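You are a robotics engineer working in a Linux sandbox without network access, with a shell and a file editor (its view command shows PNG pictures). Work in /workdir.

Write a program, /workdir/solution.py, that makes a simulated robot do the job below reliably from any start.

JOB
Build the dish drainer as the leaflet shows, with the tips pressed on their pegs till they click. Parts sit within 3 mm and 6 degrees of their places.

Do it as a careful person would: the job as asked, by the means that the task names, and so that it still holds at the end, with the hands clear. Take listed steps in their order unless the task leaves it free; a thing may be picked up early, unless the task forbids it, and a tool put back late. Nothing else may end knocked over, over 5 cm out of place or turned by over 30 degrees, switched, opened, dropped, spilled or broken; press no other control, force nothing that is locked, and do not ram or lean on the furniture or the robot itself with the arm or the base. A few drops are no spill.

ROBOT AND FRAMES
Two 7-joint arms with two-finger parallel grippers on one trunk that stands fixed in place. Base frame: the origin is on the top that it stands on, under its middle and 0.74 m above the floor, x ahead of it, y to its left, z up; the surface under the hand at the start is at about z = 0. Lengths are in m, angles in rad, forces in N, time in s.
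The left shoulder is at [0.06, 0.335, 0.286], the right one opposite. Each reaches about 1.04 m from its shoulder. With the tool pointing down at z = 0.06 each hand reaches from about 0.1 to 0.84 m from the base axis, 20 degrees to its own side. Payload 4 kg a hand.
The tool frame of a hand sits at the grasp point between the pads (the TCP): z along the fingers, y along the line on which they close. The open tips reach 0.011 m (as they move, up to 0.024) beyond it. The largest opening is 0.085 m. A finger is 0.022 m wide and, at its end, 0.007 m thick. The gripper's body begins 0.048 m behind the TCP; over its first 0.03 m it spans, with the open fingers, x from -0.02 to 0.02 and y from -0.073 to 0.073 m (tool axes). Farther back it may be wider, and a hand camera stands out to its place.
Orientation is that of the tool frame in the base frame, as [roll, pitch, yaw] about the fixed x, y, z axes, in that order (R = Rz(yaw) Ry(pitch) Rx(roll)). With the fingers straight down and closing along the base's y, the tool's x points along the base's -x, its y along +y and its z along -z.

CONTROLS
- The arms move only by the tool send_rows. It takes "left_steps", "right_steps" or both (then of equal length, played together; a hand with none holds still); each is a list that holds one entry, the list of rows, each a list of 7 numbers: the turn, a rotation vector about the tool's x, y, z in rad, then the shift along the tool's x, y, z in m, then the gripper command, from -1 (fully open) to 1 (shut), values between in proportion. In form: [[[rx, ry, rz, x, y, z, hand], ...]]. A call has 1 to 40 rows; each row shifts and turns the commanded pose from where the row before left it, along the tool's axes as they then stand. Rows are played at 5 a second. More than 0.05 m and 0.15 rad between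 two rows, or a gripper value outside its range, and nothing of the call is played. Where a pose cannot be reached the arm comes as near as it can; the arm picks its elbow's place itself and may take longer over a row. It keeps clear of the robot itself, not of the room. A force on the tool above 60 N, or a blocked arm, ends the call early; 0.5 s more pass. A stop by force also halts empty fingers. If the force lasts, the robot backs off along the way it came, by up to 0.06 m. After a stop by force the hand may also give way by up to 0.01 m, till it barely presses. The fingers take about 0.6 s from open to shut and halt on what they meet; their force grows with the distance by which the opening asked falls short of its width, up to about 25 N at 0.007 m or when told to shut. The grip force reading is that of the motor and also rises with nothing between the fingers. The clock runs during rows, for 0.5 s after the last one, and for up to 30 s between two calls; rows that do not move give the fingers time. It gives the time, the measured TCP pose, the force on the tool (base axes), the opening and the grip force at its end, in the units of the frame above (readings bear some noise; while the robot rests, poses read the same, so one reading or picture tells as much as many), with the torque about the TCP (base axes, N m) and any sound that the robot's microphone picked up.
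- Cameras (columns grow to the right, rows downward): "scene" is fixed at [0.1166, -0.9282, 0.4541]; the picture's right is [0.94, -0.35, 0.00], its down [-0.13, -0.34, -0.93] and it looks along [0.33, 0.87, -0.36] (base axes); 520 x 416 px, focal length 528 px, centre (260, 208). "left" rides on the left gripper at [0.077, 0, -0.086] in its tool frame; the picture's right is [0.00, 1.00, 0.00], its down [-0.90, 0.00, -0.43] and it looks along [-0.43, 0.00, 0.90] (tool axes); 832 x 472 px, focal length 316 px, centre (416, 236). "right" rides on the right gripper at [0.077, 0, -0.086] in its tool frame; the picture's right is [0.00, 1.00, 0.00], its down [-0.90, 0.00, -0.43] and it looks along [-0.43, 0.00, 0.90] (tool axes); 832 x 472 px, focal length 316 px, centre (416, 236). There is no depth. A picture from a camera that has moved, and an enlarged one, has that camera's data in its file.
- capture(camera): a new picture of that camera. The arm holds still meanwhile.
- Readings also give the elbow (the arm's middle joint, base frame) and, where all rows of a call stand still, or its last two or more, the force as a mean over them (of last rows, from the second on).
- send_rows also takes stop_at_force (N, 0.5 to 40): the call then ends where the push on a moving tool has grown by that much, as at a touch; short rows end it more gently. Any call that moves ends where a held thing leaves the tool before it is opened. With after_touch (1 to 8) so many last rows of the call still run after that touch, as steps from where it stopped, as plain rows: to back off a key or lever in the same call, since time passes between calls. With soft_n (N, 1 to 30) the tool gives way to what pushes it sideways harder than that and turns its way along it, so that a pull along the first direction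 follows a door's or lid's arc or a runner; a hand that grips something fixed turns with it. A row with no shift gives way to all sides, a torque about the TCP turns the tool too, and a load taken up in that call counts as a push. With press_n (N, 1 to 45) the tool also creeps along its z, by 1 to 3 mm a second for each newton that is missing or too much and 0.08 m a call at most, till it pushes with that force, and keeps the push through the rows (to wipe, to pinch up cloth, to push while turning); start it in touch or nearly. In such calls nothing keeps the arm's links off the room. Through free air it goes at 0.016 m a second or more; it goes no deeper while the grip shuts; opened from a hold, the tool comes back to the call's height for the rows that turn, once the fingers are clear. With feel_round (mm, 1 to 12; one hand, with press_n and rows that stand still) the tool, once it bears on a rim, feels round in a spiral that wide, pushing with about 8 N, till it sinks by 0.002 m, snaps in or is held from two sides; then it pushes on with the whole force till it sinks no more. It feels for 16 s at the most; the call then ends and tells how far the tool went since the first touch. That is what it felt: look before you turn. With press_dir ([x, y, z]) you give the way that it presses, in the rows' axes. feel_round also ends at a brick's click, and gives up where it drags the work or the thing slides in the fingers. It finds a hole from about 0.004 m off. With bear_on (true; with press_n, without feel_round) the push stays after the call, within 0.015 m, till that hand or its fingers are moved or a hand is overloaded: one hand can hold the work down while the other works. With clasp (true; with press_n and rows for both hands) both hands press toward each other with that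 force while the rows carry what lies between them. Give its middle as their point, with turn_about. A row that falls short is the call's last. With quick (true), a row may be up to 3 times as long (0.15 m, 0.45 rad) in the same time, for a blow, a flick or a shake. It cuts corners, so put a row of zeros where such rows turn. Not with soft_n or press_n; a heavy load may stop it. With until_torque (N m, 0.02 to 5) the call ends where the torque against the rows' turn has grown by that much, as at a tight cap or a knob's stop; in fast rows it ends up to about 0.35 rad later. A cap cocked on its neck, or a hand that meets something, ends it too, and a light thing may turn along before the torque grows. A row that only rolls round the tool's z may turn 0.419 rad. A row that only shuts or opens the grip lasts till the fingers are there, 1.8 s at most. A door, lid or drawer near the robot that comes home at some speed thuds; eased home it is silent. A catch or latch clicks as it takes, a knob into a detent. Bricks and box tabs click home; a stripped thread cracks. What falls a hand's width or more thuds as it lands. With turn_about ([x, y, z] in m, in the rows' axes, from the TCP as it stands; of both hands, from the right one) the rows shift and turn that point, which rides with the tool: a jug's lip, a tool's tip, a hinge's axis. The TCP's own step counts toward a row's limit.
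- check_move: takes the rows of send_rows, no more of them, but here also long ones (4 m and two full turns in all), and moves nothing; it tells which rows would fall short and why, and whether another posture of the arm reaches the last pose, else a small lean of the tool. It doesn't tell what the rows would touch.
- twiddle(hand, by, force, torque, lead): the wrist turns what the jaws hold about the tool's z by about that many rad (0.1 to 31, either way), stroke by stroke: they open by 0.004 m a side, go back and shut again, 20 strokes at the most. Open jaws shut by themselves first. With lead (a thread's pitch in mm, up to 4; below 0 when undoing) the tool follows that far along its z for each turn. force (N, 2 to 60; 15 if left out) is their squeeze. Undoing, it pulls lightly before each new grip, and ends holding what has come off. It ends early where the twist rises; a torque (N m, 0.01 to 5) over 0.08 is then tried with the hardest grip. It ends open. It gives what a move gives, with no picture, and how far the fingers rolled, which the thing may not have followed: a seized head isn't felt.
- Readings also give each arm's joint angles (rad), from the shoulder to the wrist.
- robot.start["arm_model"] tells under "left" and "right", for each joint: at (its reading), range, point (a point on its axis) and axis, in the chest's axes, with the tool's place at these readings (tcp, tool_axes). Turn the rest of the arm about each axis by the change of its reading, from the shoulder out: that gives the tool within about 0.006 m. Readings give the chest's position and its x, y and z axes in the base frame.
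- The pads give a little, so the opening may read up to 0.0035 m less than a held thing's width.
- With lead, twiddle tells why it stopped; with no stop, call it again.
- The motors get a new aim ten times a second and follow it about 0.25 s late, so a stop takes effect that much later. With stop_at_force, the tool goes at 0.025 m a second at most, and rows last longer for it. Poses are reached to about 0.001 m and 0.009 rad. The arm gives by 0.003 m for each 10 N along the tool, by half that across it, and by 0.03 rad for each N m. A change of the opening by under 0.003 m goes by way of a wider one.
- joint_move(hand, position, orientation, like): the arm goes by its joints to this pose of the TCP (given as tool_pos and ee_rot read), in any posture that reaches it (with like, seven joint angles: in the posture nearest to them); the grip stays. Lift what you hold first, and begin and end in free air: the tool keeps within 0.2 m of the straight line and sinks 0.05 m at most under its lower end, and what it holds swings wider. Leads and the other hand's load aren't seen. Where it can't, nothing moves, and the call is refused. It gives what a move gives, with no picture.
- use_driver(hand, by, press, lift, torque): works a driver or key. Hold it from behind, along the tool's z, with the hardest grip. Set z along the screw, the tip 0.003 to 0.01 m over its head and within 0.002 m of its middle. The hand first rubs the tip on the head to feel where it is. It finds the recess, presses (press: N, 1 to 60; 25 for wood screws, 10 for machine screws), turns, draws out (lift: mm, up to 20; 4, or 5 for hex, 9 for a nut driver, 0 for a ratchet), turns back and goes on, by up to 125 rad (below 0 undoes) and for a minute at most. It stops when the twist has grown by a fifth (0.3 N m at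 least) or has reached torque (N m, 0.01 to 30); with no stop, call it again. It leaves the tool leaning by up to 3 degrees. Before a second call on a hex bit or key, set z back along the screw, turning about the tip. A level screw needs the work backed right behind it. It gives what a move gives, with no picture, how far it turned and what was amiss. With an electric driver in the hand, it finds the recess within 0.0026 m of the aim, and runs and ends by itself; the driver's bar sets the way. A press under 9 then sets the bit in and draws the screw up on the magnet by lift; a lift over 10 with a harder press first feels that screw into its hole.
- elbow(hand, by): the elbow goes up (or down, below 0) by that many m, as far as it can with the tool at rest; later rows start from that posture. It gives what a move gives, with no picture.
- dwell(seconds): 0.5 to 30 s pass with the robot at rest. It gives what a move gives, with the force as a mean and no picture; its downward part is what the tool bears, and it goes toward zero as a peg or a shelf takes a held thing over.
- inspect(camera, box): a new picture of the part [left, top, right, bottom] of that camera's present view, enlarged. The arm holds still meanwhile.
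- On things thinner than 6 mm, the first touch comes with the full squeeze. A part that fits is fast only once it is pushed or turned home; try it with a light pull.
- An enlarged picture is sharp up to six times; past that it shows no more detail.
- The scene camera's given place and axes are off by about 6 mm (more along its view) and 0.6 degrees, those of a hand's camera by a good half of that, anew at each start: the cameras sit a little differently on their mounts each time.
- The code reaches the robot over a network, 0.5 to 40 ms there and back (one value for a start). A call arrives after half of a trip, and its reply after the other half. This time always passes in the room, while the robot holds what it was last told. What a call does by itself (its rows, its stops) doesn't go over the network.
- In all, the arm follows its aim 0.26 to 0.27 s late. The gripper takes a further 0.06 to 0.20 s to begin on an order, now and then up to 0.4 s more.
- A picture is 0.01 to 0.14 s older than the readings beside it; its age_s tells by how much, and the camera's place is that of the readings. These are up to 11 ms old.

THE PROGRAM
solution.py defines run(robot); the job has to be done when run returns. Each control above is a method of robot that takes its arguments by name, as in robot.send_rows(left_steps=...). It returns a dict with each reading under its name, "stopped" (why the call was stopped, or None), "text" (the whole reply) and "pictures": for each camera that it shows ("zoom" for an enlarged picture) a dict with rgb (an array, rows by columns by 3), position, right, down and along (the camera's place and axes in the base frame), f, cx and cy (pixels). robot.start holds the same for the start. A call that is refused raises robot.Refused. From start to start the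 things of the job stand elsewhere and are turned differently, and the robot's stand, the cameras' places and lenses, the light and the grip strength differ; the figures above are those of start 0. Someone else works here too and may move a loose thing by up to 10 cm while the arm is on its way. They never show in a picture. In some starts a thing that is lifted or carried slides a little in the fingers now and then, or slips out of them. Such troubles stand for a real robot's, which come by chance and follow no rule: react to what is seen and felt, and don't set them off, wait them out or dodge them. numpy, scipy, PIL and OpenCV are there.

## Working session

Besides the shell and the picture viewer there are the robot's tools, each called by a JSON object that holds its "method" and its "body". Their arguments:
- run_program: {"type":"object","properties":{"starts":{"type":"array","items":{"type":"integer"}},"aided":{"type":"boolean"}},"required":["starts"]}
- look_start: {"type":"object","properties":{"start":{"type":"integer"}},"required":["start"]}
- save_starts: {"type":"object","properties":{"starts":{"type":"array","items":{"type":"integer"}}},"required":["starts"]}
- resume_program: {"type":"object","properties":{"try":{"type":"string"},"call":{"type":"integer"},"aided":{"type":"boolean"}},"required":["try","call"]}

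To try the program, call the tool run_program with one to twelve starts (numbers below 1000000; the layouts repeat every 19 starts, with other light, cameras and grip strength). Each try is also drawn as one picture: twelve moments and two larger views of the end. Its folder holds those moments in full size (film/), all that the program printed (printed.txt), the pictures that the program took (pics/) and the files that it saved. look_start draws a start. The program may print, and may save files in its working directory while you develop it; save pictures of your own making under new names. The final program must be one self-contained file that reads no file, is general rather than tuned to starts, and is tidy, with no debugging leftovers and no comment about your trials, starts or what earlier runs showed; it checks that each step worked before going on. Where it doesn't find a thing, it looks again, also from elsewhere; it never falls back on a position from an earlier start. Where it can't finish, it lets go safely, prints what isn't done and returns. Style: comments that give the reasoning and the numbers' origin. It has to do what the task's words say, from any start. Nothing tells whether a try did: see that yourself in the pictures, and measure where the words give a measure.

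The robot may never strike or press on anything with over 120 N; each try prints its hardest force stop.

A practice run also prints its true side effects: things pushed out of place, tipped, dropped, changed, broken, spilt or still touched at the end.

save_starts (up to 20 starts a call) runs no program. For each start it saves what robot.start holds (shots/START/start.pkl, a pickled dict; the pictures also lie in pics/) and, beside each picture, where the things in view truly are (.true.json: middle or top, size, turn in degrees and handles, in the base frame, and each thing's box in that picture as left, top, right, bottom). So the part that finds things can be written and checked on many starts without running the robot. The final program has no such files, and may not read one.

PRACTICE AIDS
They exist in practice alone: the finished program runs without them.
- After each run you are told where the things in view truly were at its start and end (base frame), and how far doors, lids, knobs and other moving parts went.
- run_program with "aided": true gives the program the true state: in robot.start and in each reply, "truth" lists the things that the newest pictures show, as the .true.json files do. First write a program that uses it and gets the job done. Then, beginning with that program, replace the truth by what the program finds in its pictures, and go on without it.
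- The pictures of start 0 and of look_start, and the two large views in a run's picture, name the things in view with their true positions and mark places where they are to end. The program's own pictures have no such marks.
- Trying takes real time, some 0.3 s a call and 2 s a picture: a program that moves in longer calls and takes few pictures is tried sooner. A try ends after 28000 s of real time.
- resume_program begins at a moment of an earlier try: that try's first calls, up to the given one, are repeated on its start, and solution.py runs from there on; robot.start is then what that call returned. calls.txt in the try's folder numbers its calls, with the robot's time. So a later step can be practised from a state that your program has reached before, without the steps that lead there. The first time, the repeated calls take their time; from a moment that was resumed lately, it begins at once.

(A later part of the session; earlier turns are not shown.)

```bash
cd /workdir; cat dev/src/a_shapes.py dev/src/b_vision.py
```

```text
"""Builds the dish drainer in the order of its leaflet: rails, hoops, pegs, tips, cup, dividers.

Every thing has a model made of convex solids. Its pose is found by laying the model's outline
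on the edges in the hand cameras' pictures. The fits leave under 1 mm of play while a camera sits
some millimetres off its stated place, so each camera is first calibrated on the tray. Each part
is then looked at before it is gripped, measured in the fingers just above its seat, lowered with
a force stop, and looked at again once it is let go. A tip is pressed till its click is heard.

A part that has been moved or has slipped out of the fingers is searched for. If it then lies so
that no grip leads to its seat, it is passed from hand to hand, laid down another way first, or
pushed to where the fingers have room.
"""
import functools
import itertools

import cv2
import numpy as np
from scipy.ndimage import gaussian_filter1d, label, maximum_filter
from scipy.spatial import ConvexHull, KDTree
from scipy.spatial.transform import Rotation

MM = 0.001
DEG = np.pi / 180
UP = np.array([0.0, 0.0, 1.0])


class Trouble(Exception):
    """A step did not work; the text says what was seen or felt."""


class DeadEnd(Trouble):
    """All that could be thought of was tried, so more than one more go is of no use."""


# ---------------------------------------------------------------------------------------------
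# Poses: 4 x 4 matrices, in metres
# ---------------------------------------------------------------------------------------------

def shift(x=0.0, y=0.0, z=0.0):
    pose = np.eye(4)
    pose[:3, 3] = x, y, z
    return pose


def turn(x=0.0, y=0.0, z=0.0):
    """The pose that turns by this rotation vector."""
    pose = np.eye(4)
    pose[:3, :3] = Rotation.from_rotvec([x, y, z]).as_matrix()
    return pose


def inverse(pose):
    """Transposing instead would let rounding errors multiply as poses are updated."""
    return np.linalg.inv(pose)


def apply(pose, points):
    return np.asarray(points) @ pose[:3, :3].T + pose[:3, 3]


def step_of(pose):
    """Shift and rotation vector of a pose, as six numbers."""
    return np.r_[pose[:3, 3], Rotation.from_matrix(pose[:3, :3]).as_rotvec()]


def pose_of(step):
    return shift(*step[:3]) @ turn(*step[3:6])


def heading(pose):
    return np.arctan2(pose[1, 0], pose[0, 0])


def lean(pose):
    """Angle between the pose's z and the vertical."""
    return np.arccos(np.clip(pose[2, 2], -1, 1))


def distance(a, b):
    return np.linalg.norm(a[:3, 3] - b[:3, 3])


def angle_between(a, b):
    return np.arccos(np.clip(((a[:3, :3] * b[:3, :3]).sum() - 1) / 2, -1, 1))


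def about(frame, change):
    """A change that is given in the axes of `frame`."""
    return frame @ change @ inverse(frame)


def wrap(angle):
    return (angle + np.pi) % (2 * np.pi) - np.pi


HAND_DOWN = turn(y=np.pi)


# ---------------------------------------------------------------------------------------------
# Shapes. All sizes are in mm, measured in enlarged pictures from calibrated hand cameras.
# ---------------------------------------------------------------------------------------------

class Solid:
    """A convex piece of a thing. `look` names its colour; None is for a piece that is only in
    the way. A "hole" is a flat dark spot that faces along the thing's z, or down if at z = 0."""

    def __init__(self, points_mm, look=None):
        self.points = np.asarray(points_mm, float) * MM
        self.look = look
        self.stuff = look and look.split()[0]
        self.centre = (self.points.min(0) + self.points.max(0)) / 2
        self.radius = np.linalg.norm(self.points - self.centre, axis=1).max()

    def planes(self):
        return np.unique(ConvexHull(self.points).equations.round(7), axis=0)

    def surface(self):
        """Points all over the faces: 3 mm apart, and further on large pieces."""
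        spacing = max(3 * MM, self.radius / 30)
        points = []
        for a, b, c in self.points[ConvexHull(self.points).simplices]:
            count = int(max(np.linalg.norm(side) for side in (b - a, c - a, c - b)) / spacing) + 1
            u, v = np.mgrid[:count + 1, :count + 1].reshape(2, -1, 1) / count
            points.append((a + u * (b - a) + v * (c - a))[(u + v).ravel() <= 1])
        points = np.vstack(points)
        return points[np.unique((points / spacing).round(), axis=0, return_index=True)[1]]


def moved(shape, pose):
    return [Solid(apply(pose, solid.points) / MM, solid.look) for solid in shape]


def lathe(profile, x=0.0, y=0.0, sides=32):
    """Corners of a round piece; `profile` lists (radius, z)."""
    angles = np.arange(sides) * 2 * np.pi / sides
    return np.array([[x + r * np.cos(a), y + r * np.sin(a), z] for r, z in profile for a in angles])


def block(half_x, half_y, heights, x=0.0, y=0.0, rounding=0.0):
    """Corners of a box whose upright edges may be rounded."""
    rim = []
    for quarter, (sx, sy) in enumerate([(1, 1), (-1, 1), (-1, -1), (1, -1)]):
        for a in np.linspace(0, np.pi / 2, 5 if rounding else 1) + quarter * np.pi / 2:
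            rim.append([x + sx * (half_x - rounding) + rounding * np.cos(a),
                        y + sy * (half_y - rounding) + rounding * np.sin(a)])
    return np.array([[px, py, z] for z in heights for px, py in rim])


def rod(start, end, radius, sides=16):
    """Corners of a cylinder between two points (x, z) of the plane y = 0."""
    (x0, z0), (x1, z1) = start, end
    across = np.array([z0 - z1, 0, x1 - x0]) / np.hypot(x1 - x0, z1 - z0)
    angles = np.arange(sides) * 2 * np.pi / sides
    ring = radius * (np.outer(np.cos(angles), [0, 1, 0]) + np.outer(np.sin(angles), across))
    return np.vstack([ring + [x0, 0, z0], ring + [x1, 0, z1]])


# The tray's x runs from its hoop end to its cup end, as in the leaflet's view from above.
FLOOR = 8.5
RAIL_X, RAIL_Y, PIN_SPAN = -58, 50, 95
HOOP_PITCH = 36
HOOP_HEIGHT = {"low hoop": 70, "tall hoop": 105}
SOCKET_X, SOCKET_Y = 76, 62
CUP_X = 135
SLOT_Y = 21.3


def tray_shape():
    solids = [Solid(block(175, 100, (FLOOR - 0.5, FLOOR), rounding=14))]
    for s, t in itertools.product((-1, 1), repeat=2):
        pin = lathe([(4, FLOOR), (4, 26), (2, 29)], RAIL_X + s * PIN_SPAN, t * RAIL_Y, 20)
        solids.append(Solid(pin, "white"))
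        solids.append(Solid(block(1.45, 11.9, (FLOOR, 20), CUP_X + s * 27.5, t * 40), "white"))
    for s in (-1, 1):
        solids.append(Solid(block(11.9, 1.45, (FLOOR, 20), CUP_X, s * 67.5), "white"))
        solids.append(Solid(block(161, 1.5, (0, 15.2), y=s * 98.4)))
        solids.append(Solid(block(1.5, 86, (0, 15.2), x=s * 173.4)))
    for s in (-1, 0, 1):
        solids.append(Solid(lathe([(13.1, FLOOR), (13.1, 29.7)], SOCKET_X, s * SOCKET_Y), "white"))
    return solids


def rail_shape():
    holes = [(3.85, k * HOOP_PITCH) for k in range(-2, 3)] + [(4.65, s * PIN_SPAN) for s in (-1, 1)]
    return ([Solid(block(107, 10.9, (0, 22)), "wood")]
            + [Solid(lathe([(r, 22)], x, sides=24), "hole") for r, x in holes])


def hoop_shape(height, look):
    """6 mm wire with round-ended legs 100 mm apart, bends of 14 mm radius and a sleeve on top."""
    solids = [Solid(rod((-33, height), (33, height), 6.1, 24), look)]
    for s in (-1, 1):
        bend = [(s * (36 + 14 * np.cos(a)), height - 14 + 14 * np.sin(a))
                for a in np.linspace(0, np.pi / 2, 4)]
        solids.append(Solid(lathe([(1.2, 0.2), (2.4, 1.2), (3, 3), (3, 40)], s * 50, sides=16),
                            "steel end"))
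        line = [(s * 50, 39)] + bend[:-1] + [(s * 32, height)]
        solids += [Solid(rod(a, b, 3), "steel") for a, b in zip(line, line[1:])]
    return solids


def cup_shape():
    """A floor and four walls, 3 mm thick."""
    corners = np.vstack([block(65, 25, (0, 79.5), rounding=6), block(62, 22, (0, 79.5))])
    walls = [corners[s * corners[:, axis] >= inner] for axis, inner in enumerate((62, 22))
             for s in (-1, 1)]
    return ([Solid(wall, "cup") for wall in walls + [block(65, 25, (0, 3), rounding=6)]]
            + [Solid(block(62, 22, (79.5,), rounding=3), "hole")])


def leaflet_shape():
    """The card leans back along x and makes a wedge with its prop. Its white edge can be faint,
    so the dark picture of the drainer from above helps to know it."""
    slope = np.array([185, 0, 263]) / np.hypot(185, 263)
    card = [[x, y, z] for x, z in ((0, 2), (185, 265), (188, 263), (3, 0)) for y in (-212, 212)]
    picture = [up * slope + [0, y, 2] for up in (11, 75) for y in (-42, -162)]
    wedge = card + [[193, -212, 0], [193, 212, 0]]
    return [Solid(card, "cup"), Solid(picture, "hole"), Solid(wedge)]


SHAPES = {
    "tray": tray_shape(),
    # The rounded rim is no help in measuring the tray, but it is in finding it.
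    "tray and rim": tray_shape() + [Solid(block(175, 100, (0, FLOOR), rounding=14), "dark")],
    "rail": rail_shape(),
    "low hoop": hoop_shape(HOOP_HEIGHT["low hoop"], "sleeve"),
    "tall hoop": hoop_shape(HOOP_HEIGHT["tall hoop"], "teal"),
    "peg": [Solid(lathe([(8, 0), (8, 36), (6, 40)]), "wood"),
            Solid(lathe([(6, 30), (6, 97), (4.2, 100)]), "wood")],
    "tip": [Solid(lathe([(10.45, 0), (10.45, 15.3), (8, 20)], sides=40), "teal"),
            Solid(lathe([(6.5, 0)]), "hole")],
    "cup": cup_shape(),
    "divider": [Solid(block(21, 46, (-1.8, 1.8), y=46, rounding=4)[:, [0, 2, 1]], "teal")],
    "hoop holder": [Solid(block(68, 105, (0, 8)), "brown")]
    + [Solid(block(60, 8, (8, 30), y=k * 42)) for k in range(-2, 3)],
    "peg holder": [Solid(block(28, 110, (0, 8)), "brown")]
    + [Solid(lathe([(13, 8), (13, 29)], y=k * 45, sides=12)) for k in (-2, -1, 0)]
    + [Solid(block(26, 7, (8, 29), y=k * 45)) for k in (1, 2)],
    "leaflet": leaflet_shape(),
    # Left of the hoop holder stand someone else's bottles and a tap, up to 0.2 m high.
    "neighbour": [Solid(block(300, 120, (0, 220), y=640))],
}
SHAPES.update({"sleeve of " + kind: SHAPES[kind][:1] for kind in HOOP_HEIGHT})
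# Seen edge-on, a divider's end is easily mixed up with the cup's rim unless only colour counts.
SHAPES["divider edge-on"] = [Solid(SHAPES["divider"][0].points / MM, "teal alone")]
ROUND_KINDS = ("peg", "tip")
ON_THE_TABLE = {"rail": 2, "cup": 1, "tip": 3}  # the parts that stand by themselves
# What each holder brings, on its floor of 8 mm. It is much easier to know with its parts in it.
SLOTS = {holder: [(kind, shift(0, (k - 2) * pitch * MM, 8 * MM)) for k, kind in enumerate(kinds)]
         for holder, pitch, kinds in (("hoop holder", 42, ["low hoop"] * 2 + ["tall hoop"] * 3),
                                      ("peg holder", 45, ["peg"] * 3 + ["divider"] * 2))}
SHAPES.update({"full " + holder: sum((moved(SHAPES[kind], pose) for kind, pose in slots),
                                     SHAPES[holder]) for holder, slots in SLOTS.items()})


def finger_reach(opening):
    """How far the fingertips stand out past the TCP: they swing on links of 57 mm."""
    return (np.sqrt(57 ** 2 - (opening / MM / 2 - 5) ** 2) - 35.3) * MM


@functools.lru_cache(maxsize=None)
def finger_shape(opening_mm):
    """The two fingers with their links, and the palm, in the tool frame."""
    inner, end = opening_mm / 2, finger_reach(opening_mm * MM) / MM
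    elbow = -66 - 0.28 * opening_mm
    outlines = [(11, [(inner, end), (inner + 7, end), (inner + 13, end - 7),
                      (inner + 13, end - 38), (inner, end - 38)]),
                (19.5, [(inner, end - 40), (inner + 13, end - 38), (20, -82), (6, -82)]),
                (14, [(inner + 10, end - 40), (inner + 30, end - 44), (68, elbow + 4),
                      (60, elbow - 6), (inner + 10, end - 54)])]
    solids = [Solid([[x, s * y, z] for x in (-half, half) for y, z in outline])
              for half, outline in outlines for s in (-1, 1)]
    palm = [[x, s * y, z] for s in (-1, 1) for w, y, z in ((16, 22, -50), (20, 42, -85))
            for x in (-w, w)]
    return solids + [Solid(palm)]


# The rest of the hand: its body, the camera, the box opposite, the wrist's housing and the wrist.
HAND_SHAPE = [Solid(lathe([(40, -85), (40, -150)], sides=12)),
              Solid(block(22, 17, (-84, -118), x=78)),
              Solid(block(13, 17, (-82, -120), x=-43)),
              Solid(block(25, 46, (-142, -167), x=56)),
              Solid(lathe([(42, -150), (48, -340)], sides=12))]

# The feet of the two arms and the camera post between them, in the base frame.
ROBOT_SHAPE = [Solid(lathe([(50, 0), (50, 340)], x, y, 12))
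               for x, y in ((60, 335), (0, 0), (60, -335))]


class Thing:
    """Something on the table, with its pose as last seen."""

    def __init__(self, kind, pose, shape=None):
        self.kind = kind
        self.pose = pose
        self.shape = shape or SHAPES[kind]
        self.holder = None  # while it stands in one

    def corners(self):
        return apply(self.pose, np.vstack([solid.points for solid in self.shape]))

    def surface(self):
        return apply(self.pose, np.vstack([solid.surface for solid in self.shape
                                           if solid.look != "hole"]))

    def middle(self):
        corners = self.corners()
        return (corners.min(0) + corners.max(0)) / 2


# ---------------------------------------------------------------------------------------------
# Seeing
# ---------------------------------------------------------------------------------------------

# For each look, the mixes of red, green and blue that drop where one leaves such a thing. A drop
# in such a mix keeps its place under any colour cast. Between the fingers teal goes nearly black.
# Steel mirrors what is round it, so either way counts; a leg's end is only clear over its hole.
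BRIGHT, DARK, WARM, TEAL = np.array([(0.5, 0.4, 0.1), (-0.5, -0.5, 0.0), (1.0, 0.2, -0.8),
                                     (-1.0, 0.7, 0.3)])
EDGE_MIXES = {"white": [BRIGHT], "hole": [DARK], "dark": [DARK], "wood": [(0.8, 0.2, -1.0)],
              "teal": [TEAL, 0.3 * DARK], "teal alone": [TEAL], "cup": [WARM, 0.4 * BRIGHT],
              "brown": [(0.3, -0.4, -0.6)], "sleeve": [BRIGHT, (1.5, 0, -1.5)],
              "steel": [BRIGHT, DARK], "steel end": [BRIGHT]}
WEAK_EDGE = 3.0  # grey levels a pixel; the cameras' grain stays below this after smoothing


class Lens:
    """How a hand camera differs from its stated place and focal length."""

    def __init__(self):
        self.offset = np.eye(4)
        self.scale = 1.0


class View:
    """A picture from a hand camera, with the pose that the hand had."""

    def __init__(self, picture, lens, tool, opening):
        self.rgb = picture["rgb"].astype(np.float32)
        self.size = np.array(self.rgb.shape[1::-1])
        self.stated = stated_camera(picture)
        self.stated_focal = picture["f"]
        self.centre = np.array([picture["cx"], picture["cy"]]) - 0.5
        self.lens = lens
        self.tool = tool
        self.fingers = Thing("fingers", tool, finger_shape(round(opening / MM)))

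    @property
    def camera(self):
        return self.stated @ self.lens.offset

    @property
    def focal(self):
        return self.stated_focal * self.lens.scale

    def project(self, points):
        """Pixels of points in the base frame. What is behind the camera lands far outside."""
        local = apply(inverse(self.camera), points)
        return local[..., :2] / np.maximum(local[..., 2:], 5 * MM) * self.focal + self.centre

    def shows(self, pixels, border=3):
        return ((pixels >= border) & (pixels <= self.size - 1 - border)).all(-1)

    def pixel_size(self, point):
        """The width in m that one pixel covers at this point."""
        return max(apply(inverse(self.camera), point)[2], 0.03) / self.focal

    def colours(self, pixels):
        pixels = pixels.astype(np.float32)
        return cv2.remap(self.rgb, pixels[..., 0], pixels[..., 1], cv2.INTER_LINEAR,
                         borderMode=cv2.BORDER_REPLICATE)


def stated_camera(picture):
    left, _, right = np.linalg.svd(np.array([picture[k] for k in ("right", "down", "along")]).T)
    pose = shift(*picture["position"])
    pose[:3, :3] = left @ right
    return pose


class Shadow:
    """The convex patch that one solid covers in a view."""

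    def __init__(self, view, solid, pose):
        self.solid, self.pose = solid, pose
        points = apply(pose, solid.points)
        pixels = view.project(points)
        order = cv2.convexHull(pixels.astype(np.float32), returnPoints=False).ravel()
        self.points, self.pixels = points[order], pixels[order]
        sides = np.roll(self.pixels, -1, 0) - self.pixels
        self.lengths = np.maximum(np.hypot(*sides.T), 1e-6)
        self.normals = np.c_[sides[:, 1], -sides[:, 0]] / self.lengths[:, None]
        self.low, self.high = self.pixels.min(0), self.pixels.max(0)

    def rim(self, spacing):
        """Points round the patch's rim, `spacing` pixels apart, and their outward normals."""
        ends = np.r_[0, np.cumsum(self.lengths)]
        along = np.arange(spacing / 2, ends[-1], spacing)
        side = np.searchsorted(ends, along, "right") - 1
        part = ((along - ends[side]) / self.lengths[side])[:, None]
        points = self.points[side] * (1 - part) + np.roll(self.points, -1, 0)[side] * part
        return points, self.normals[side]

    def covers(self, pixels, margin):
        offsets = (self.pixels * self.normals).sum(1)
        return (pixels @ self.normals.T - offsets).max(1) < margin

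    def in_front_of(self, eye, points):
        """Whether the rays from the eye enter this solid before they reach their points."""
        to_solid = inverse(self.pose)
        eye, points = apply(to_solid, eye), apply(to_solid, points)
        planes = self.solid.planes
        height = planes[:, :3] @ eye + planes[:, 3]
        facing = height > 0
        lengths = np.linalg.norm(points - eye, axis=1)
        rays = (points - eye) / lengths[:, None]
        entry = (height[facing] / np.maximum(-rays @ planes[facing, :3].T, 1e-9)).max(1, initial=0)
        # A ray that only grazes the solid passes it at its far end at the latest.
        return np.minimum(entry, (rays @ (self.solid.points - eye).T).max(1)) < lengths - 0.7 * MM


def shadows(view, things):
    """The shadows of the things' solids, but for those that lie behind the camera."""
    to_camera = inverse(view.camera)
    return [Shadow(view, solid, thing.pose) for thing in things for solid in thing.shape
            if apply(to_camera @ thing.pose, solid.points)[:, 2].max() > 0]


def cover_of(view, thing, others):
    """The shadows of the fingers and of other things that come near this thing in a view."""
    pixels = view.project(thing.corners())
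    margin = 0.015 / view.pixel_size(thing.middle())
    low, high = pixels.min(0) - margin, pixels.max(0) + margin
    near = []
    for other in others + [view.fingers]:
        pixels = view.project(other.corners())
        if other is not thing and (pixels.max(0) > low).all() and (pixels.min(0) < high).all():
            near += [shadow for shadow in shadows(view, [other])
                     if (shadow.high > low).all() and (shadow.low < high).all()]
    return near


def outline(view, thing, cover, spacing):
    """The edges of a thing that should show in a view, by look: {look: (points, normals)}.
    `cover` holds the shadows of what else is there."""
    eye = view.camera[:3, 3]
    own = shadows(view, [thing])
    blockers = [s for s in own + cover if s.solid.look != "hole"]
    found = {}
    for shadow in own:
        look = shadow.solid.look
        if look is None or (shadow.high < 0).any() or (shadow.low > view.size).any():
            continue
        facing = thing.pose[:3, 2] * (1 if shadow.solid.centre[2] else -1)
        if look == "hole" and (eye - shadow.points[0]) @ facing < 0.02:
            continue
        points, normals = shadow.rim(spacing)
        pixels = view.project(points)
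        seen = view.shows(pixels)
        for other in blockers:
            if other is shadow or (other.low > shadow.high + 3).any() \
                    or (other.high < shadow.low - 3).any():
                continue
            if other.solid.stuff == shadow.solid.stuff:  # no edge shows within one colour
                seen &= ~other.covers(pixels + 1.5 * normals, 0.5)
            elif not (look == "hole" and other in own):
                near = seen & other.covers(pixels, 2.5)
                if near.any():
                    seen[near] = ~other.in_front_of(eye, points[near])
        if seen.any():
            found.setdefault(look, []).append((points[seen], normals[seen]))
    return {look: tuple(np.vstack(part) for part in zip(*pieces)) for look, pieces in found.items()}


def find_edges(view, look, pixels, normals, reach):
    """Offset along each normal of the best edge within `reach` pixels, and its strength."""
    steps = np.arange(-reach - 2, reach + 2.01, 0.5)
    lines = pixels[:, None] + normals[:, None] * steps[:, None]
    sideways = normals[:, None, ::-1] * [-1, 1]
    profile = sum(view.colours(lines + k * sideways) for k in (-1, 0, 1)) / 3
    slope = 2 * gaussian_filter1d(profile, 1.4, axis=1, order=1)
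    slope = (-slope @ np.transpose(EDGE_MIXES[look])).max(2)
    peaks = np.zeros_like(slope)
    inner = slope[:, 1:-1]
    peaks[:, 1:-1] = np.where((inner >= slope[:, :-2]) & (inner > slope[:, 2:]), inner, 0)
    # The root keeps a strong edge further off from outvoting a fair one close by.
    best = (np.sqrt(np.maximum(peaks, 0)) * np.exp(-0.5 * (steps / reach) ** 2)).argmax(1)
    best, rows = best.clip(1, len(steps) - 2), np.arange(len(pixels))
    before, at, after = slope[rows, best - 1], slope[rows, best], slope[rows, best + 1]
    between = ((before - after) / np.minimum(before - 2 * at + after, -1e-6)).clip(-1, 1)
    return steps[best] + 0.25 * between, peaks[rows, best]


def measure(view, thing, cover, reach):
    """Compares a thing's outline with the picture. Gives the outline's points; for each, how far
    (m, across the view) it should move, and along which direction in space; and whether an edge
    was found there at all."""
    size = view.pixel_size(thing.middle())
    camera = view.camera
    parts = [(np.zeros((0, 3)), np.zeros(0), np.zeros((0, 3)), np.zeros(0, bool))]
    spacing = np.clip(1.2 * MM / size, 2, 6)
    for look, (points, normals) in outline(view, thing, cover, spacing).items():
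        pixels = view.project(points)
        offset, strength = find_edges(view, look, pixels, normals, max(2.0, reach / size))
        depth = apply(inverse(camera), points)[:, 2]
        slant = ((pixels - view.centre) * normals).sum(1) / view.focal
        parts.append((points, offset * depth / view.focal,
                      np.c_[normals, -slant] @ camera[:3, :3].T, strength > WEAK_EDGE))
    return [np.concatenate(column) for column in zip(*parts)]


def robust_step(slopes, wanted, noise, reach, drift, spread):
    """Least squares in which edges count little that stray by a good part of `reach`. `drift` is
    how far the unknowns are from what was believed before, `spread` how far they may well be."""
    step = np.zeros(len(spread))
    for _ in range(8):
        misfit = wanted - slopes @ step
        scale = np.maximum(noise, 1.5 * np.median(np.abs(misfit)))
        tolerance = np.maximum(scale, 0.4 * reach)
        # Neighbouring edge points share their errors; some eight of them count as one.
        weight = 1 / (1 + (misfit / tolerance) ** 2) ** 2 / scale ** 2 / 8
        normal = slopes.T @ (slopes * weight[:, None]) + np.diag(spread ** -2.0)
        step = np.linalg.solve(normal, slopes.T @ (weight * wanted) - drift / spread ** 2)
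    return step


def motion_slopes(frame, points, directions):
    """How a small shift and turn in `frame` moves the points along their directions."""
    local, along = apply(inverse(frame), points), directions @ frame[:3, :3]
    return np.c_[along, np.cross(local, along)]


def spread_of(x=0.0, y=0.0, z=0.0, roll=0.0, pitch=0.0, yaw=0.0):
    """Expected doubt about a pose, given in mm and degrees; what is left out is taken as known."""
    return np.maximum(np.r_[np.array([x, y, z]) * MM, np.array([roll, pitch, yaw]) * DEG], 1e-7)


def fit(thing, views, others, spread, reach=4 * MM, frame=None):
    """Moves a copy of the thing till its outline lies on the edges in the views. `spread` is in
    the axes of `frame` (the thing's own if left out). Gives the pose, the share of the outline
    that has an edge on it, and the outline's visible length in m."""
    if not views:
        return thing.pose, 0.0, 0.0
    frame = thing.pose if frame is None else frame
    in_frame = inverse(frame) @ thing.pose
    trial = Thing(thing.kind, thing.pose, thing.shape)
    covers = [cover_of(view, thing, others) for view in views]
    sizes = [view.pixel_size(thing.middle()) for view in views]
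    change = np.eye(4)
    for near in reach * np.array([1, 1, 0.6, 0.35, 0.2, 0.1, 0.1]):
        results = [measure(view, trial, cover, near) for view, cover in zip(views, covers)]
        pixel = np.concatenate([np.full(len(r[0]), size) for r, size in zip(results, sizes)])
        points, wanted, directions, found = [np.concatenate(c) for c in zip(*results)]
        length = np.clip(1.2 * MM, 2 * pixel, 6 * pixel)
        if found.sum() < 8:
            return thing.pose, 0.0, length.sum()
        slopes = motion_slopes(frame @ change, points, directions)
        noise = np.maximum(0.6 * pixel[found], 0.12 * MM)
        step = robust_step(slopes[found], wanted[found], noise, near, step_of(change), spread)
        change = change @ pose_of(step)
        trial.pose = frame @ change @ in_frame
    on_edge = found & (np.abs(wanted - slopes @ step) < np.maximum(pixel, 0.4 * MM))
    return trial.pose, (on_edge @ length) / length.sum(), length.sum()


def best_fit(kind, poses, views, others, spread, pivot, reach=4 * MM):
    """Fits from several poses and keeps the fit with the most outline on edges. The first pose is
    the likeliest, so another must be clearly better. `spread` is in the axes of `pivot`, which
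    rides on the thing."""
    results = [fit(Thing(kind, pose), views, others, spread, reach, pose @ pivot) for pose in poses]
    worth = np.array([(share - 0.4) * length for _, share, length in results])
    worth[0] += 0.04 * results[0][2]
    return results[worth.argmax()]


def calibrate(lens, tray, views, others):
    """Finds the camera's true mount and focal length, and the tray's pose, as those with which
    the tray fits all views at once. Gives the share of the outline that then lies on edges."""
    # The mount is off by about 4 mm (more along the view) and 0.4 degrees, the lens by 0.5 %.
    spread = np.r_[spread_of(20, 20, 0.5, yaw=5), spread_of(5, 5, 8, 0.6, 0.6, 0.6), 0.008]
    first = tray.pose
    for reach in np.array([8, 8, 5, 3, 2, 1, 0.7, 0.7]) * MM:
        rows = []
        for view in views:
            cover = cover_of(view, tray, others)
            points, wanted, directions, found = measure(view, tray, cover, reach)
            camera = view.camera
            across = (apply(inverse(camera), points) * (directions @ camera[:3, :3]))[:, :2].sum(1)
            slopes = np.c_[motion_slopes(tray.pose, points, directions),
                           -motion_slopes(camera, points, directions), across]
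            pixel = np.full(len(found), view.pixel_size(tray.middle()))
            rows.append((slopes, wanted, found, pixel))
        slopes, wanted, found, pixel = [np.concatenate(column) for column in zip(*rows)]
        if found.sum() < 100:
            return 0.0
        drift = np.r_[step_of(inverse(first) @ tray.pose), step_of(lens.offset), lens.scale - 1]
        step = robust_step(slopes[found], wanted[found], 0.5 * pixel[found], reach, drift, spread)
        tray.pose = tray.pose @ pose_of(step[:6])
        lens.offset = lens.offset @ pose_of(step[6:12])
        lens.scale *= 1 + step[12]
    return np.mean(found & (np.abs(wanted - slopes @ step) < np.maximum(pixel, 0.4 * MM)))
```

```bash
cd /workdir; cat dev/src/c_find.py
```

```text
# ---------------------------------------------------------------------------------------------
# Finding things that rest on a level face, by trying their outlines everywhere
# ---------------------------------------------------------------------------------------------

BEARINGS, SLANTS, SLANT_STEP = 16, 6, 12 * DEG  # the directions from which outlines are kept
EDGE_WAYS = 16
# Ratios of colours don't change with light and shade. For each look, the mix of the logarithms of
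# red, green and blue that drops by about 1 where one leaves it. Bare wire is too faint to search.
LIGHTER, DARKER = (0.6, 0.6, 0.3), (-0.4, -0.4, -0.2)
LOG_MIXES = {"teal": [(-1.4, 1.4, 0)], "wood": [(0.2, 2.0, -2.0)], "white": [LIGHTER],
             "brown": [(2.4, -2.4, 0), DARKER], "cup": [(6, 0, -6), LIGHTER], "hole": [DARKER],
             "sleeve": [LIGHTER, (4, 0, -4)], "dark": [(-0.6, -0.6, -0.6)]}
LOOKS = list(LOG_MIXES)
# The ranges of log(red / green) and log(green / blue) that a look has under any of the casts.
PALE = ((-0.15, 0.22), (-0.12, 0.3))
HUES = {"teal": ((-9, -0.27), (-0.2, 9)), "wood": ((-0.05, 0.36), (0.21, 9)),
        "brown": ((0.05, 9), (-9, 9)), "white": PALE, "sleeve": PALE, "cup": PALE}
UNSEEN = 255
SURE, LIKELY = 0.65, 0.42  # clarities: chance finds stay under the one, true ones over the other


def has_hue(look, logarithms):
    ratios = -np.diff(logarithms, axis=-1)
    low, high = np.transpose(HUES.get(look, ((-9, 9), (-9, 9))))
    return ((ratios > low) & (ratios < high)).all(-1)


def logarithms_of(view):
    """The 15 grey levels that are added keep the grain of dark spots from counting."""
    return np.log(cv2.GaussianBlur(view.rgb, (0, 0), 0.9) + 15)


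def resting(kind, pose):
    """The thing, turned as in `pose`, resting on z = 0 with its middle over the origin."""
    thing = Thing(kind, pose, [solid for solid in SHAPES[kind] if solid.look])
    return shift(*-thing.middle()[:2], -thing.corners()[:, 2].min()) @ pose


@functools.lru_cache(maxsize=None)
def outlines_of(kind, roll, pitch):
    """A resting thing's pose and its outline from every direction: its points, their outward
    normals and their looks, each indexed by direction and point."""
    thing = Thing(kind, resting(kind, turn(roll * DEG, pitch * DEG)),
                  [solid for solid in SHAPES[kind] if solid.look])
    middle = thing.middle()
    focal = 60 / np.linalg.norm(thing.corners() - middle, axis=1).max()
    count = 80 if kind.startswith("full") else 40
    table = []
    for slant, bearing in itertools.product(range(SLANTS), range(BEARINGS)):
        eye = (shift(*middle) @ turn(z=2 * np.pi * bearing / BEARINGS) @ turn(y=slant * SLANT_STEP)
               @ shift(z=0.6) @ HAND_DOWN)
        picture = dict(zip(("right", "down", "along", "position"), eye[:3].T),
                       rgb=np.zeros((200, 200, 3)), f=0.6 * focal, cx=100, cy=100)
        found = outline(View(picture, Lens(), eye, 0), thing, [], 2)
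        rows = np.vstack([np.c_[points, normals @ eye[:3, :2].T, [LOOKS.index(look)] * len(points)]
                          for look, (points, normals) in found.items() if look in LOOKS])
        table.append(rows[np.linspace(0, len(rows) - 1, count).astype(int)])
    table = np.array(table, np.float32)
    return thing.pose, table[..., :3], table[..., 3:6], table[..., 6].astype(int)


def painted(view, patches, values, border):
    """A picture in which each shadow, widened by `border` pixels, has its value; the greater
    value wins."""
    picture = np.zeros(view.rgb.shape[:2], np.float32)
    for value, shadow in sorted(zip(values, patches), key=lambda entry: entry[0]):
        cv2.fillConvexPoly(picture, shadow.pixels.clip(-2e4, 2e4).astype(np.int32), float(value))
    return cv2.dilate(picture, np.ones((2 * border + 1,) * 2, np.uint8))


def edge_maps(view, looks, slack, cover):
    """For each look and each way that an edge can face: how clear (0 to 100) such an edge is
    within `slack` pixels, at half the picture's size. What `cover` hides is UNSEEN."""
    width, height = view.size // 2
    halved = np.s_[:2 * height:2, :2 * width:2]
    maps = np.zeros((len(LOOKS), EDGE_WAYS, height, width), np.uint8)
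    patch = np.ones((2 * slack + 1, 2 * slack + 1), np.uint8)
    logarithms = logarithms_of(view)
    for look, mix in [(look, mix) for look in looks for mix in LOG_MIXES[LOOKS[look]]]:
        level = logarithms @ np.float32(mix)
        slope, way = cv2.cartToPolar(*[cv2.Sobel(level, -1, *axis, scale=-1 / 8)
                                       for axis in ((1, 0), (0, 1))])
        clear = (100 * np.clip((slope - 0.05) / 0.12, 0, 1)).astype(np.uint8)
        clear *= cv2.dilate(np.uint8(has_hue(LOOKS[look], logarithms)), np.ones((3, 3), np.uint8))
        way = (way * (EDGE_WAYS / (2 * np.pi))).astype(np.uint8) % EDGE_WAYS
        for k in range(EDGE_WAYS):
            facing = (way == k) | (way == (k - 1) % EDGE_WAYS)
            maps[look, k] = np.maximum(maps[look, k], cv2.dilate(clear * facing, patch)[halved])
    hidden = painted(view, shadows(view, cover + [view.fingers]), itertools.repeat(1), 2)[halved]
    hidden[[0, -1]] = hidden[:, [0, -1]] = 1
    maps[looks] |= np.uint8(hidden * UNSEEN)
    return maps


def likely_poses(kind, views, cover, area, floor=0.0, tipped=(0, 0)):
    """Tries a thing, tipped by these degrees about its x and y, at all places and turns in an
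    area (two corners). Yields the poses at which its outline finds most edges, the best first."""
    rest, points, normals, looks = outlines_of(kind, *tipped)
    radius = np.hypot(points[..., 0], points[..., 1]).max()
    step = 4 * MM + radius / 30
    count = 1 if kind in ROUND_KINDS else int(np.ceil(2 * radius / step))
    symmetric = kind.startswith(("rail", "cup", "tip", "sleeve")) and not any(tipped)
    yaws = np.arange(count if symmetric else 2 * count) * np.pi / count
    grid = np.mgrid[area[0][0]:area[1][0]:step, area[0][1]:area[1][1]:step]
    places = np.c_[grid.reshape(2, -1).T, np.full(grid[0].size, floor)]
    middles = places + points[..., 2].mean() * UP
    clear, seen = np.zeros((2, len(yaws), len(places)), np.float32)
    for view in views:
        inside = np.flatnonzero(view.shows(view.project(middles), -40))
        if not len(inside):
            continue
        camera = view.camera
        slack = round(0.8 * step / view.pixel_size(middles[inside].mean(0)))
        maps = edge_maps(view, np.unique(looks), max(slack, 2), cover)
        rays = camera[:3, 3] - middles[inside]
        slants = np.arctan2(np.hypot(rays[:, 0], rays[:, 1]), rays[:, 2]) / SLANT_STEP
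        slants = slants.round().clip(0, SLANTS - 1).astype(int)
        origins = apply(inverse(camera), places[inside]).astype(np.float32)
        for k, yaw in enumerate(yaws):
            bearings = (np.arctan2(rays[:, 1], rays[:, 0]) - yaw) * BEARINGS / (2 * np.pi)
            which = slants * BEARINGS + bearings.round().astype(int) % BEARINGS
            to_camera = (turn(z=-yaw) @ camera)[:3, :3].astype(np.float32)
            facing = normals @ to_camera
            ways = np.arctan2(facing[..., 1], facing[..., 0]) * EDGE_WAYS / (2 * np.pi)
            x, y, z = [(points @ to_camera[:, axis])[which] + origins[:, axis, None]
                       for axis in range(3)]
            scale = np.float32(view.focal / 2) / np.maximum(z, 0.01)
            column, row = [np.int32((along * scale + np.float32(centre / 2 + 0.5)).clip(0, end - 1))
                           for along, centre, end in zip((x, y), view.centre, view.size // 2)]
            layer = np.int32(looks * EDGE_WAYS + ways.round().astype(int) % EDGE_WAYS)
            values = maps.ravel()[(layer[which] * maps.shape[2] + row) * maps.shape[3] + column]
            unseen = (values == UNSEEN).sum(1)
            clear[k, inside] += values.sum(1) - UNSEEN * unseen
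            seen[k, inside] += looks.shape[1] - unseen
    # Half an outline's worth of doubt keeps a pose that is nearly all hidden from winning.
    scores = (clear / 100 / (seen + looks.shape[1] / 2)).reshape(len(yaws), *grid[0].shape)
    peaks = np.flatnonzero(scores == maximum_filter(scores, (3, 5, 5), mode="wrap"))
    for peak in peaks[np.argsort(-scores.ravel()[peaks])]:
        k, place = divmod(peak, len(places))
        yield shift(*places[place]) @ turn(z=yaws[k]) @ rest


def clarity(thing, views, others):
    """How well the colours drop across the thing's outline: 1 at best, 0 by chance. What is
    hidden of the outline counts a little against it."""
    total, seen, whole = 0.0, 10, 0
    for view in views:
        gap = max(1.7, 0.7 * MM / view.pixel_size(thing.middle()))
        whole += sum(len(points) for look, (points, _) in outline(view, thing, [], gap).items()
                     if look in LOG_MIXES)
        cover = cover_of(view, thing, others)
        for look, (points, normals) in outline(view, thing, cover, gap).items():
            if look in LOG_MIXES:
                sides = view.project(points)[:, None] + normals[:, None] * [[-gap], [gap]]
                inside, outside = np.log(view.colours(sides) + 15).swapaxes(0, 1)
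                drop = ((inside - outside) @ np.transpose(LOG_MIXES[look])).max(1)
                drop = np.clip(drop / 0.4, -1, has_hue(look, inside))
                # The short ends of a long thing are all that tells where it is along its length.
                rarity = (normals @ np.linalg.inv(normals.T @ normals / len(normals)
                                                  + 0.1 * np.eye(2)) * normals).sum(1)
                total += drop @ rarity / rarity.mean()
                seen += len(drop)
    return total / max(seen, 0.6 * whole)


def behind_fingers(view, pixels):
    return np.any([shadow.covers(pixels, 0) for shadow in shadows(view, [view.fingers])], 0)


def open_views(thing, views):
    """The three nearest views in which the fingers don't hide the thing's middle."""
    middle = thing.middle()[None]
    free = [view for view in views if view.shows(view.project(middle), 10)[0]
            and not behind_fingers(view, view.project(middle))[0]]
    return sorted(free, key=lambda view: np.linalg.norm(view.camera[:3, 3] - middle))[:3]


def refit(thing, views, others, doubt_mm):
    """Fits a thing that rests as it is believed to, and gives its clarity then."""
    views = open_views(thing, views) or views
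    sway = 3 if thing.kind in HOOP_HEIGHT and lean(thing.pose) < 0.2 else 0  # a slot's play
    spin = 0 if thing.kind in ROUND_KINDS and abs(thing.pose[2, 2]) > 0.9 else doubt_mm
    spread = spread_of(doubt_mm, doubt_mm, 0.3, sway, 0, spin)
    if thing.kind == "divider" and thing.holder:
        # Seen edge-on its turn is unsure, and a skew grip would wedge it: it stays square.
        spread = spread_of(1.5, doubt_mm)
    foot = shift(*thing.middle()[:2], thing.corners()[:, 2].min()) @ turn(z=heading(thing.pose))
    thing.pose = fit(thing, views, others, spread, doubt_mm * MM, foot)[0]
    return clarity(thing, views, others)


def is_gone(thing, views, others, least=1.0):
    """Whether the views show that a thing is not at its pose. For one that is, the share of its
    outline on edges and its clarity add up to over 1.1. Under 25 mm of outline tell nothing."""
    others = [other for other in others if other is not thing]
    pose, share, length = fit(thing, views, others, spread_of(1.5, 1.5, 0.5, 1, 1, 1))
    seen = Thing(thing.kind, pose)
    value = share + clarity(seen, views, others)
    note('    there?', pp(inverse(thing.pose) @ pose), share, value - share, length, views[0].number, '!!' if value < 1.1 else '')  # LOG
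    aside = np.linalg.norm(seen.middle() - thing.middle())
    return length > 0.025 and (value < least or aside > 4 * MM)


def stands_in(thing, holder):
    """Whether a part stands upright on a holder's floor."""
    foot = apply(inverse(holder.pose), thing.pose[:3, 3])
    return (holder.kind in SLOTS and lean(thing.pose) < 8 * DEG and foot[2] < 12 * MM
            and any(kind == thing.kind for kind, _ in SLOTS[holder.kind])
            and (np.abs(foot[:2]) < holder.shape[0].points.max(0)[:2]).all())


def overlaps(thing, others):
    """Whether a tenth of the thing's core would be well inside the table, or in other things.
    The slots of a holder are modelled as solid, so they don't count for a part that is in one."""
    points = apply(thing.pose, np.vstack([0.6 * solid.surface + 0.4 * solid.centre
                                          for solid in thing.shape if solid.look != "hole"]))
    inside = points[:, 2] < -4 * MM
    for other in others:
        local = apply(inverse(other.pose), points)
        for solid in other.shape[:1] if stands_in(thing, other) else other.shape:
            if solid.look != "hole" and (np.abs(local - solid.centre) < solid.radius).all(1).any():
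                inside |= (local @ solid.planes[:, :3].T + solid.planes[:, 3]).max(1) < 0
    return inside.mean() > 0.1


def find_upright(kind, count, views, others, area, least=LIKELY):
    """Up to `count` things of a kind on the table, besides the others that are known."""
    found = []
    for pose in itertools.islice(likely_poses(kind, views, others, area), 2 * count + 3):
        thing = Thing(kind, pose)
        if not overlaps(thing, [other for value, other in found if value > SURE]):
            found.append((refit(thing, views, others, 7), thing))
    chosen = []
    for value, thing in sorted(found, key=lambda entry: -entry[0]):
        if not overlaps(thing, others + chosen): thing.value = value  # LOG
        if len(chosen) < count and value > least and not overlaps(thing, others + chosen):
            chosen.append(thing)
    note('  found', kind, *['(%d %d %d | %d %d %d) %.2f' % (*pp(t.pose), t.value) for _, t in sorted(found, key=lambda entry: -entry[0]) if hasattr(t, 'value')][:count + 1])  # LOG
    return chosen


def area_round(point, margin):
    return point[:2] - margin, point[:2] + margin


# ---------------------------------------------------------------------------------------------
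# Finding a part that may lie any way: where the views agree on its colour
# ---------------------------------------------------------------------------------------------

VOXEL = 3 * MM
# The coloured body of each part: its look, its thickness in mm, and a frame in its middle with
# the z along its length.
BODIES = {"rail": ("wood", 22, shift(z=11 * MM) @ turn(y=np.pi / 2)),
          "low hoop": ("sleeve", 12, shift(z=70 * MM) @ turn(y=np.pi / 2)),
          "tall hoop": ("teal", 12, shift(z=105 * MM) @ turn(y=np.pi / 2)),
          "peg": ("wood", 12, shift(z=46 * MM)), "tip": ("teal", 20, shift(z=10 * MM)),
          "divider": ("teal", 0, shift(z=46 * MM)), "cup": ("cup", 50, shift(z=40 * MM))}


def disc(width):
    return cv2.getStructuringElement(cv2.MORPH_ELLIPSE, (int(width) | 1,) * 2)


def colour_votes(view, kind, known, pixel):
    """For each pixel: whether it shows the part's colour where no known thing does, and the
    height over which the part can't be on that ray."""
    look, thickness, _ = BODIES[kind]
    coloured = has_hue(look, logarithms_of(view))
    patches = [s for s in shadows(view, known + [view.fingers]) if s.solid.look != "hole"]
    alike = [s for s in patches if HUES.get(s.solid.look) == HUES[look]]
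    alike += shadows(view, [thing for thing in known if thing.kind in ("leaflet", "robot")])
    explained = painted(view, alike, itertools.repeat(1), round(2.5 * MM / pixel)) > 0
    fresh = cv2.morphologyEx(np.uint8(coloured & ~explained), cv2.MORPH_OPEN,
                             disc(0.4 * thickness * MM / pixel))
    tops = painted(view, patches, [apply(s.pose, s.solid.points)[:, 2].max() for s in patches], 1)
    tops[(cv2.dilate(np.uint8(coloured), disc(3 * MM / pixel + 1)) > 0) | explained] = 1
    return fresh, tops


def blobs(kind, views, known, area):
    """Clouds of the places that two views show in the part's colour and that no view sees
    through, the best supported first: (points, weights)."""
    xs, ys = [np.arange(low, high, VOXEL) for low, high in zip(*area)]
    heights = np.arange(VOXEL / 2, 0.15, VOXEL)
    votes, vetoes = np.zeros((2, len(heights), len(ys), len(xs)), np.uint8)
    for view in views:
        pixel = (view.camera[2, 3] - 0.03) / view.focal
        fresh, tops = colour_votes(view, kind, known, pixel)
        optics = np.c_[view.focal * np.eye(3, 2), np.r_[view.centre, 1]]
        for k, height in enumerate(heights):
            plane = [[VOXEL, 0, xs[0]], [0, VOXEL, ys[0]], [0, 0, height], [0, 0, 1]]
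            warp = functools.partial(
                cv2.warpPerspective, M=optics @ inverse(view.camera)[:3] @ plane,
                dsize=(len(xs), len(ys)), flags=cv2.INTER_NEAREST | cv2.WARP_INVERSE_MAP)
            votes[k] += warp(fresh)
            vetoes[k] += warp(tops, borderValue=1) < height
    labels, _ = label(votes >= 2 + 2 * vetoes, np.ones((3, 3, 3)))
    z, y, x = np.nonzero(labels)
    points, weights = np.c_[xs[x], ys[y], heights[z]], votes[z, y, x] ** 2.0
    labels = labels[z, y, x]
    support = np.bincount(labels, weights)
    return [(points[labels == k], weights[labels == k]) for k in np.argsort(-support)[:4]
            if support[k] > 60]


def poses_in_blob(kind, points, weights):
    """The poses of a part that put its body along a blob."""
    middle = np.average(points, 0, weights)
    if kind == "tip":
        # It stands on either end, lies on its side, or rests on its bevel of 28 degrees.
        turns = [np.eye(4), HAND_DOWN] + [turn(z=yaw * DEG) @ turn(y=pitch * DEG)
                                          for yaw in range(0, 360, 45) for pitch in (90, 118)]
    else:
        axis = np.linalg.eigh(np.cov(points.T, aweights=weights))[1][:, -1]
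        along = turn(z=np.arctan2(axis[1], axis[0])) @ turn(y=np.arccos(axis[2]))
        turns = ([along, along @ HAND_DOWN] if kind == "peg"
                 else [along @ turn(z=spin * DEG) for spin in range(0, 180, 15)])
    return [shift(*middle) @ pose @ inverse(BODIES[kind][2]) for pose in turns]


def by_outline(kind, tippings, floors, views, known, area):
    """Tries a thing's outline at these tilts and heights. For each of the places where it shows
    best, gives the poses that were found there, the best first."""
    hue = HUES[SHAPES[kind][0].look]
    found = []
    for floor in floors:
        # What may hide it at that height, and what has edges like its own.
        cover = [Thing(thing.kind, thing.pose, [solid]) for thing in known for solid in thing.shape
                 if solid.look != "hole" and (HUES.get(solid.look) == hue or apply(
                     thing.pose, solid.points)[:, 2].max() > floor + 0.032)]
        for tipped in tippings:
            for pose in itertools.islice(likely_poses(kind, views, cover, area, floor, tipped), 2):
                thing = Thing(kind, pose)
                near = open_views(thing, views) or views
                thing.pose, share, _ = fit(thing, near, known, spread_of(5, 5, 6, 12, 12, 8),
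                                           5 * MM, shift(*thing.middle()))
                found.append((share + clarity(thing, near, known), thing))
    places = []
    for value, thing in sorted(found, key=lambda entry: -entry[0]):
        same = [place for place in places
                if np.linalg.norm(place[0].middle() - thing.middle()) < 0.035]
        if same:
            same[0].append(thing)
        elif value > 1 and not overlaps(thing, known):
            note('    outline', kind, thing.middle() * 1000, value)  # LOG
            places.append([thing])
    return [[thing.pose for thing in place] for place in places[:4]]


def guesses(kind, views, known, area):
    """Where a missing part may be, the likeliest place first: for each, a list of poses. Cup and
    pale sleeves are too much like the table for blobs, and a teal one is often half hidden."""
    if kind == "cup":
        tippings = [(roll, 0) for roll in range(0, 181, 30)] + [(0, 45), (0, 90)]
        return by_outline(kind, tippings, (0, 0.015), views, known, area)
    if kind not in HOOP_HEIGHT:
        return [poses_in_blob(kind, *blob) for blob in blobs(kind, views, known, area)]
    sleeves = by_outline("sleeve of " + kind, [(0, 0), (0, 18), (0, 40)],
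                         np.arange(0, HOOP_HEIGHT[kind] + 15, 13) * MM, views, known, area)
    return [[poses[0] @ about(BODIES[kind][2], turn(z=spin * DEG)) for spin in range(0, 360, 15)]
            for poses in sleeves]


def laid_flat(thing):
    """The thing, tipped on to a side that it nearly rests on, on the table and on the tray."""
    middle = thing.middle()
    sides = [side for side in ConvexHull(thing.corners()).equations if side[2] < -np.cos(12 * DEG)]
    if not sides:
        return []
    side = max(sides, key=lambda side: side[:3] @ middle + side[3])
    pose = about(shift(*middle), turn(*np.cross(UP, side[:3]))) @ thing.pose
    lowest = Thing(thing.kind, pose).corners()[:, 2].min()
    return [Thing(thing.kind, shift(z=floor - lowest) @ pose) for floor in (0, FLOOR * MM)]


def is_reversed(cup, views):
    """A cup's outline is the same upside down. But its floor is evenly lit (the logarithm of its
    brightness spreads by under 0.2), while in its mouth that spreads by about 1."""
    vote = 0.0
    for view, (height, outward) in itertools.product(views, ((79.5, 1), (0, -1))):
        end = apply(cup.pose, np.mgrid[-60:61:4, -20:21:4, height:height + 1].reshape(3, -1).T * MM)
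        ray = view.camera[:3, 3] - end.mean(0)
        facing = outward * ray @ cup.pose[:3, 2] / np.linalg.norm(ray)
        pixels = view.project(end)
        seen = view.shows(pixels) & ~behind_fingers(view, pixels)
        if facing > 0.1 and seen.mean() > 0.6:
            levels = np.log(view.colours(pixels[None, seen]).mean(-1) + 15)
            vote += outward * facing * (np.ptp(np.percentile(levels, [10, 90])) - 0.35)
    return vote < 0


def settle_on(kind, poses, views, known):
    """Fits a part freely from these poses. Gives how well the best fit shows (0 to 1), and it."""
    body = BODIES[kind][2]
    spread = spread_of(4, 4, 8, 12, 12, 0 if kind in ROUND_KINDS else 10)
    poses = [pose for pose in poses if Thing(kind, pose).corners()[:, 2].min() > -0.025] or poses
    for _ in range(2):
        pose, share, _ = best_fit(kind, poses, views, known, spread, body)
        # A blob's middle is off where a part of it is hidden, and a rail's holes all look alike.
        poses = [pose @ about(body, shift(z=along * MM))
                 for along in (0, -8, 8, -18, 18, -HOOP_PITCH, HOOP_PITCH)]
    results = [(share, Thing(kind, pose))]
    # Heights are the least sure in pictures from above, so lying flat gets the benefit of doubt.
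    for flat in laid_flat(Thing(kind, pose)):
        flat.pose, share, _ = fit(flat, views, known, spread_of(3, 3, yaw=3), 3 * MM,
                                  shift(*flat.middle()))
        results.append((share + 0.05, flat))
    for share, thing in results: note('    settle', kind, pp(thing.pose), share, clarity(thing, views, known), 'low', thing.corners()[:, 2].min() * 1000, overlaps(thing, known), [v.number for v in views])  # LOG
    value, thing = max((((share + clarity(thing, views, known)) / 2 - overlaps(thing, known), thing)
                        for share, thing in results), key=lambda entry: entry[0])
    thing.pose = shift(z=max(-thing.corners()[:, 2].min(), 0)) @ thing.pose
    if kind == "cup" and is_reversed(thing, views):
        thing.pose = thing.pose @ about(body, HAND_DOWN)
    return value, thing
```

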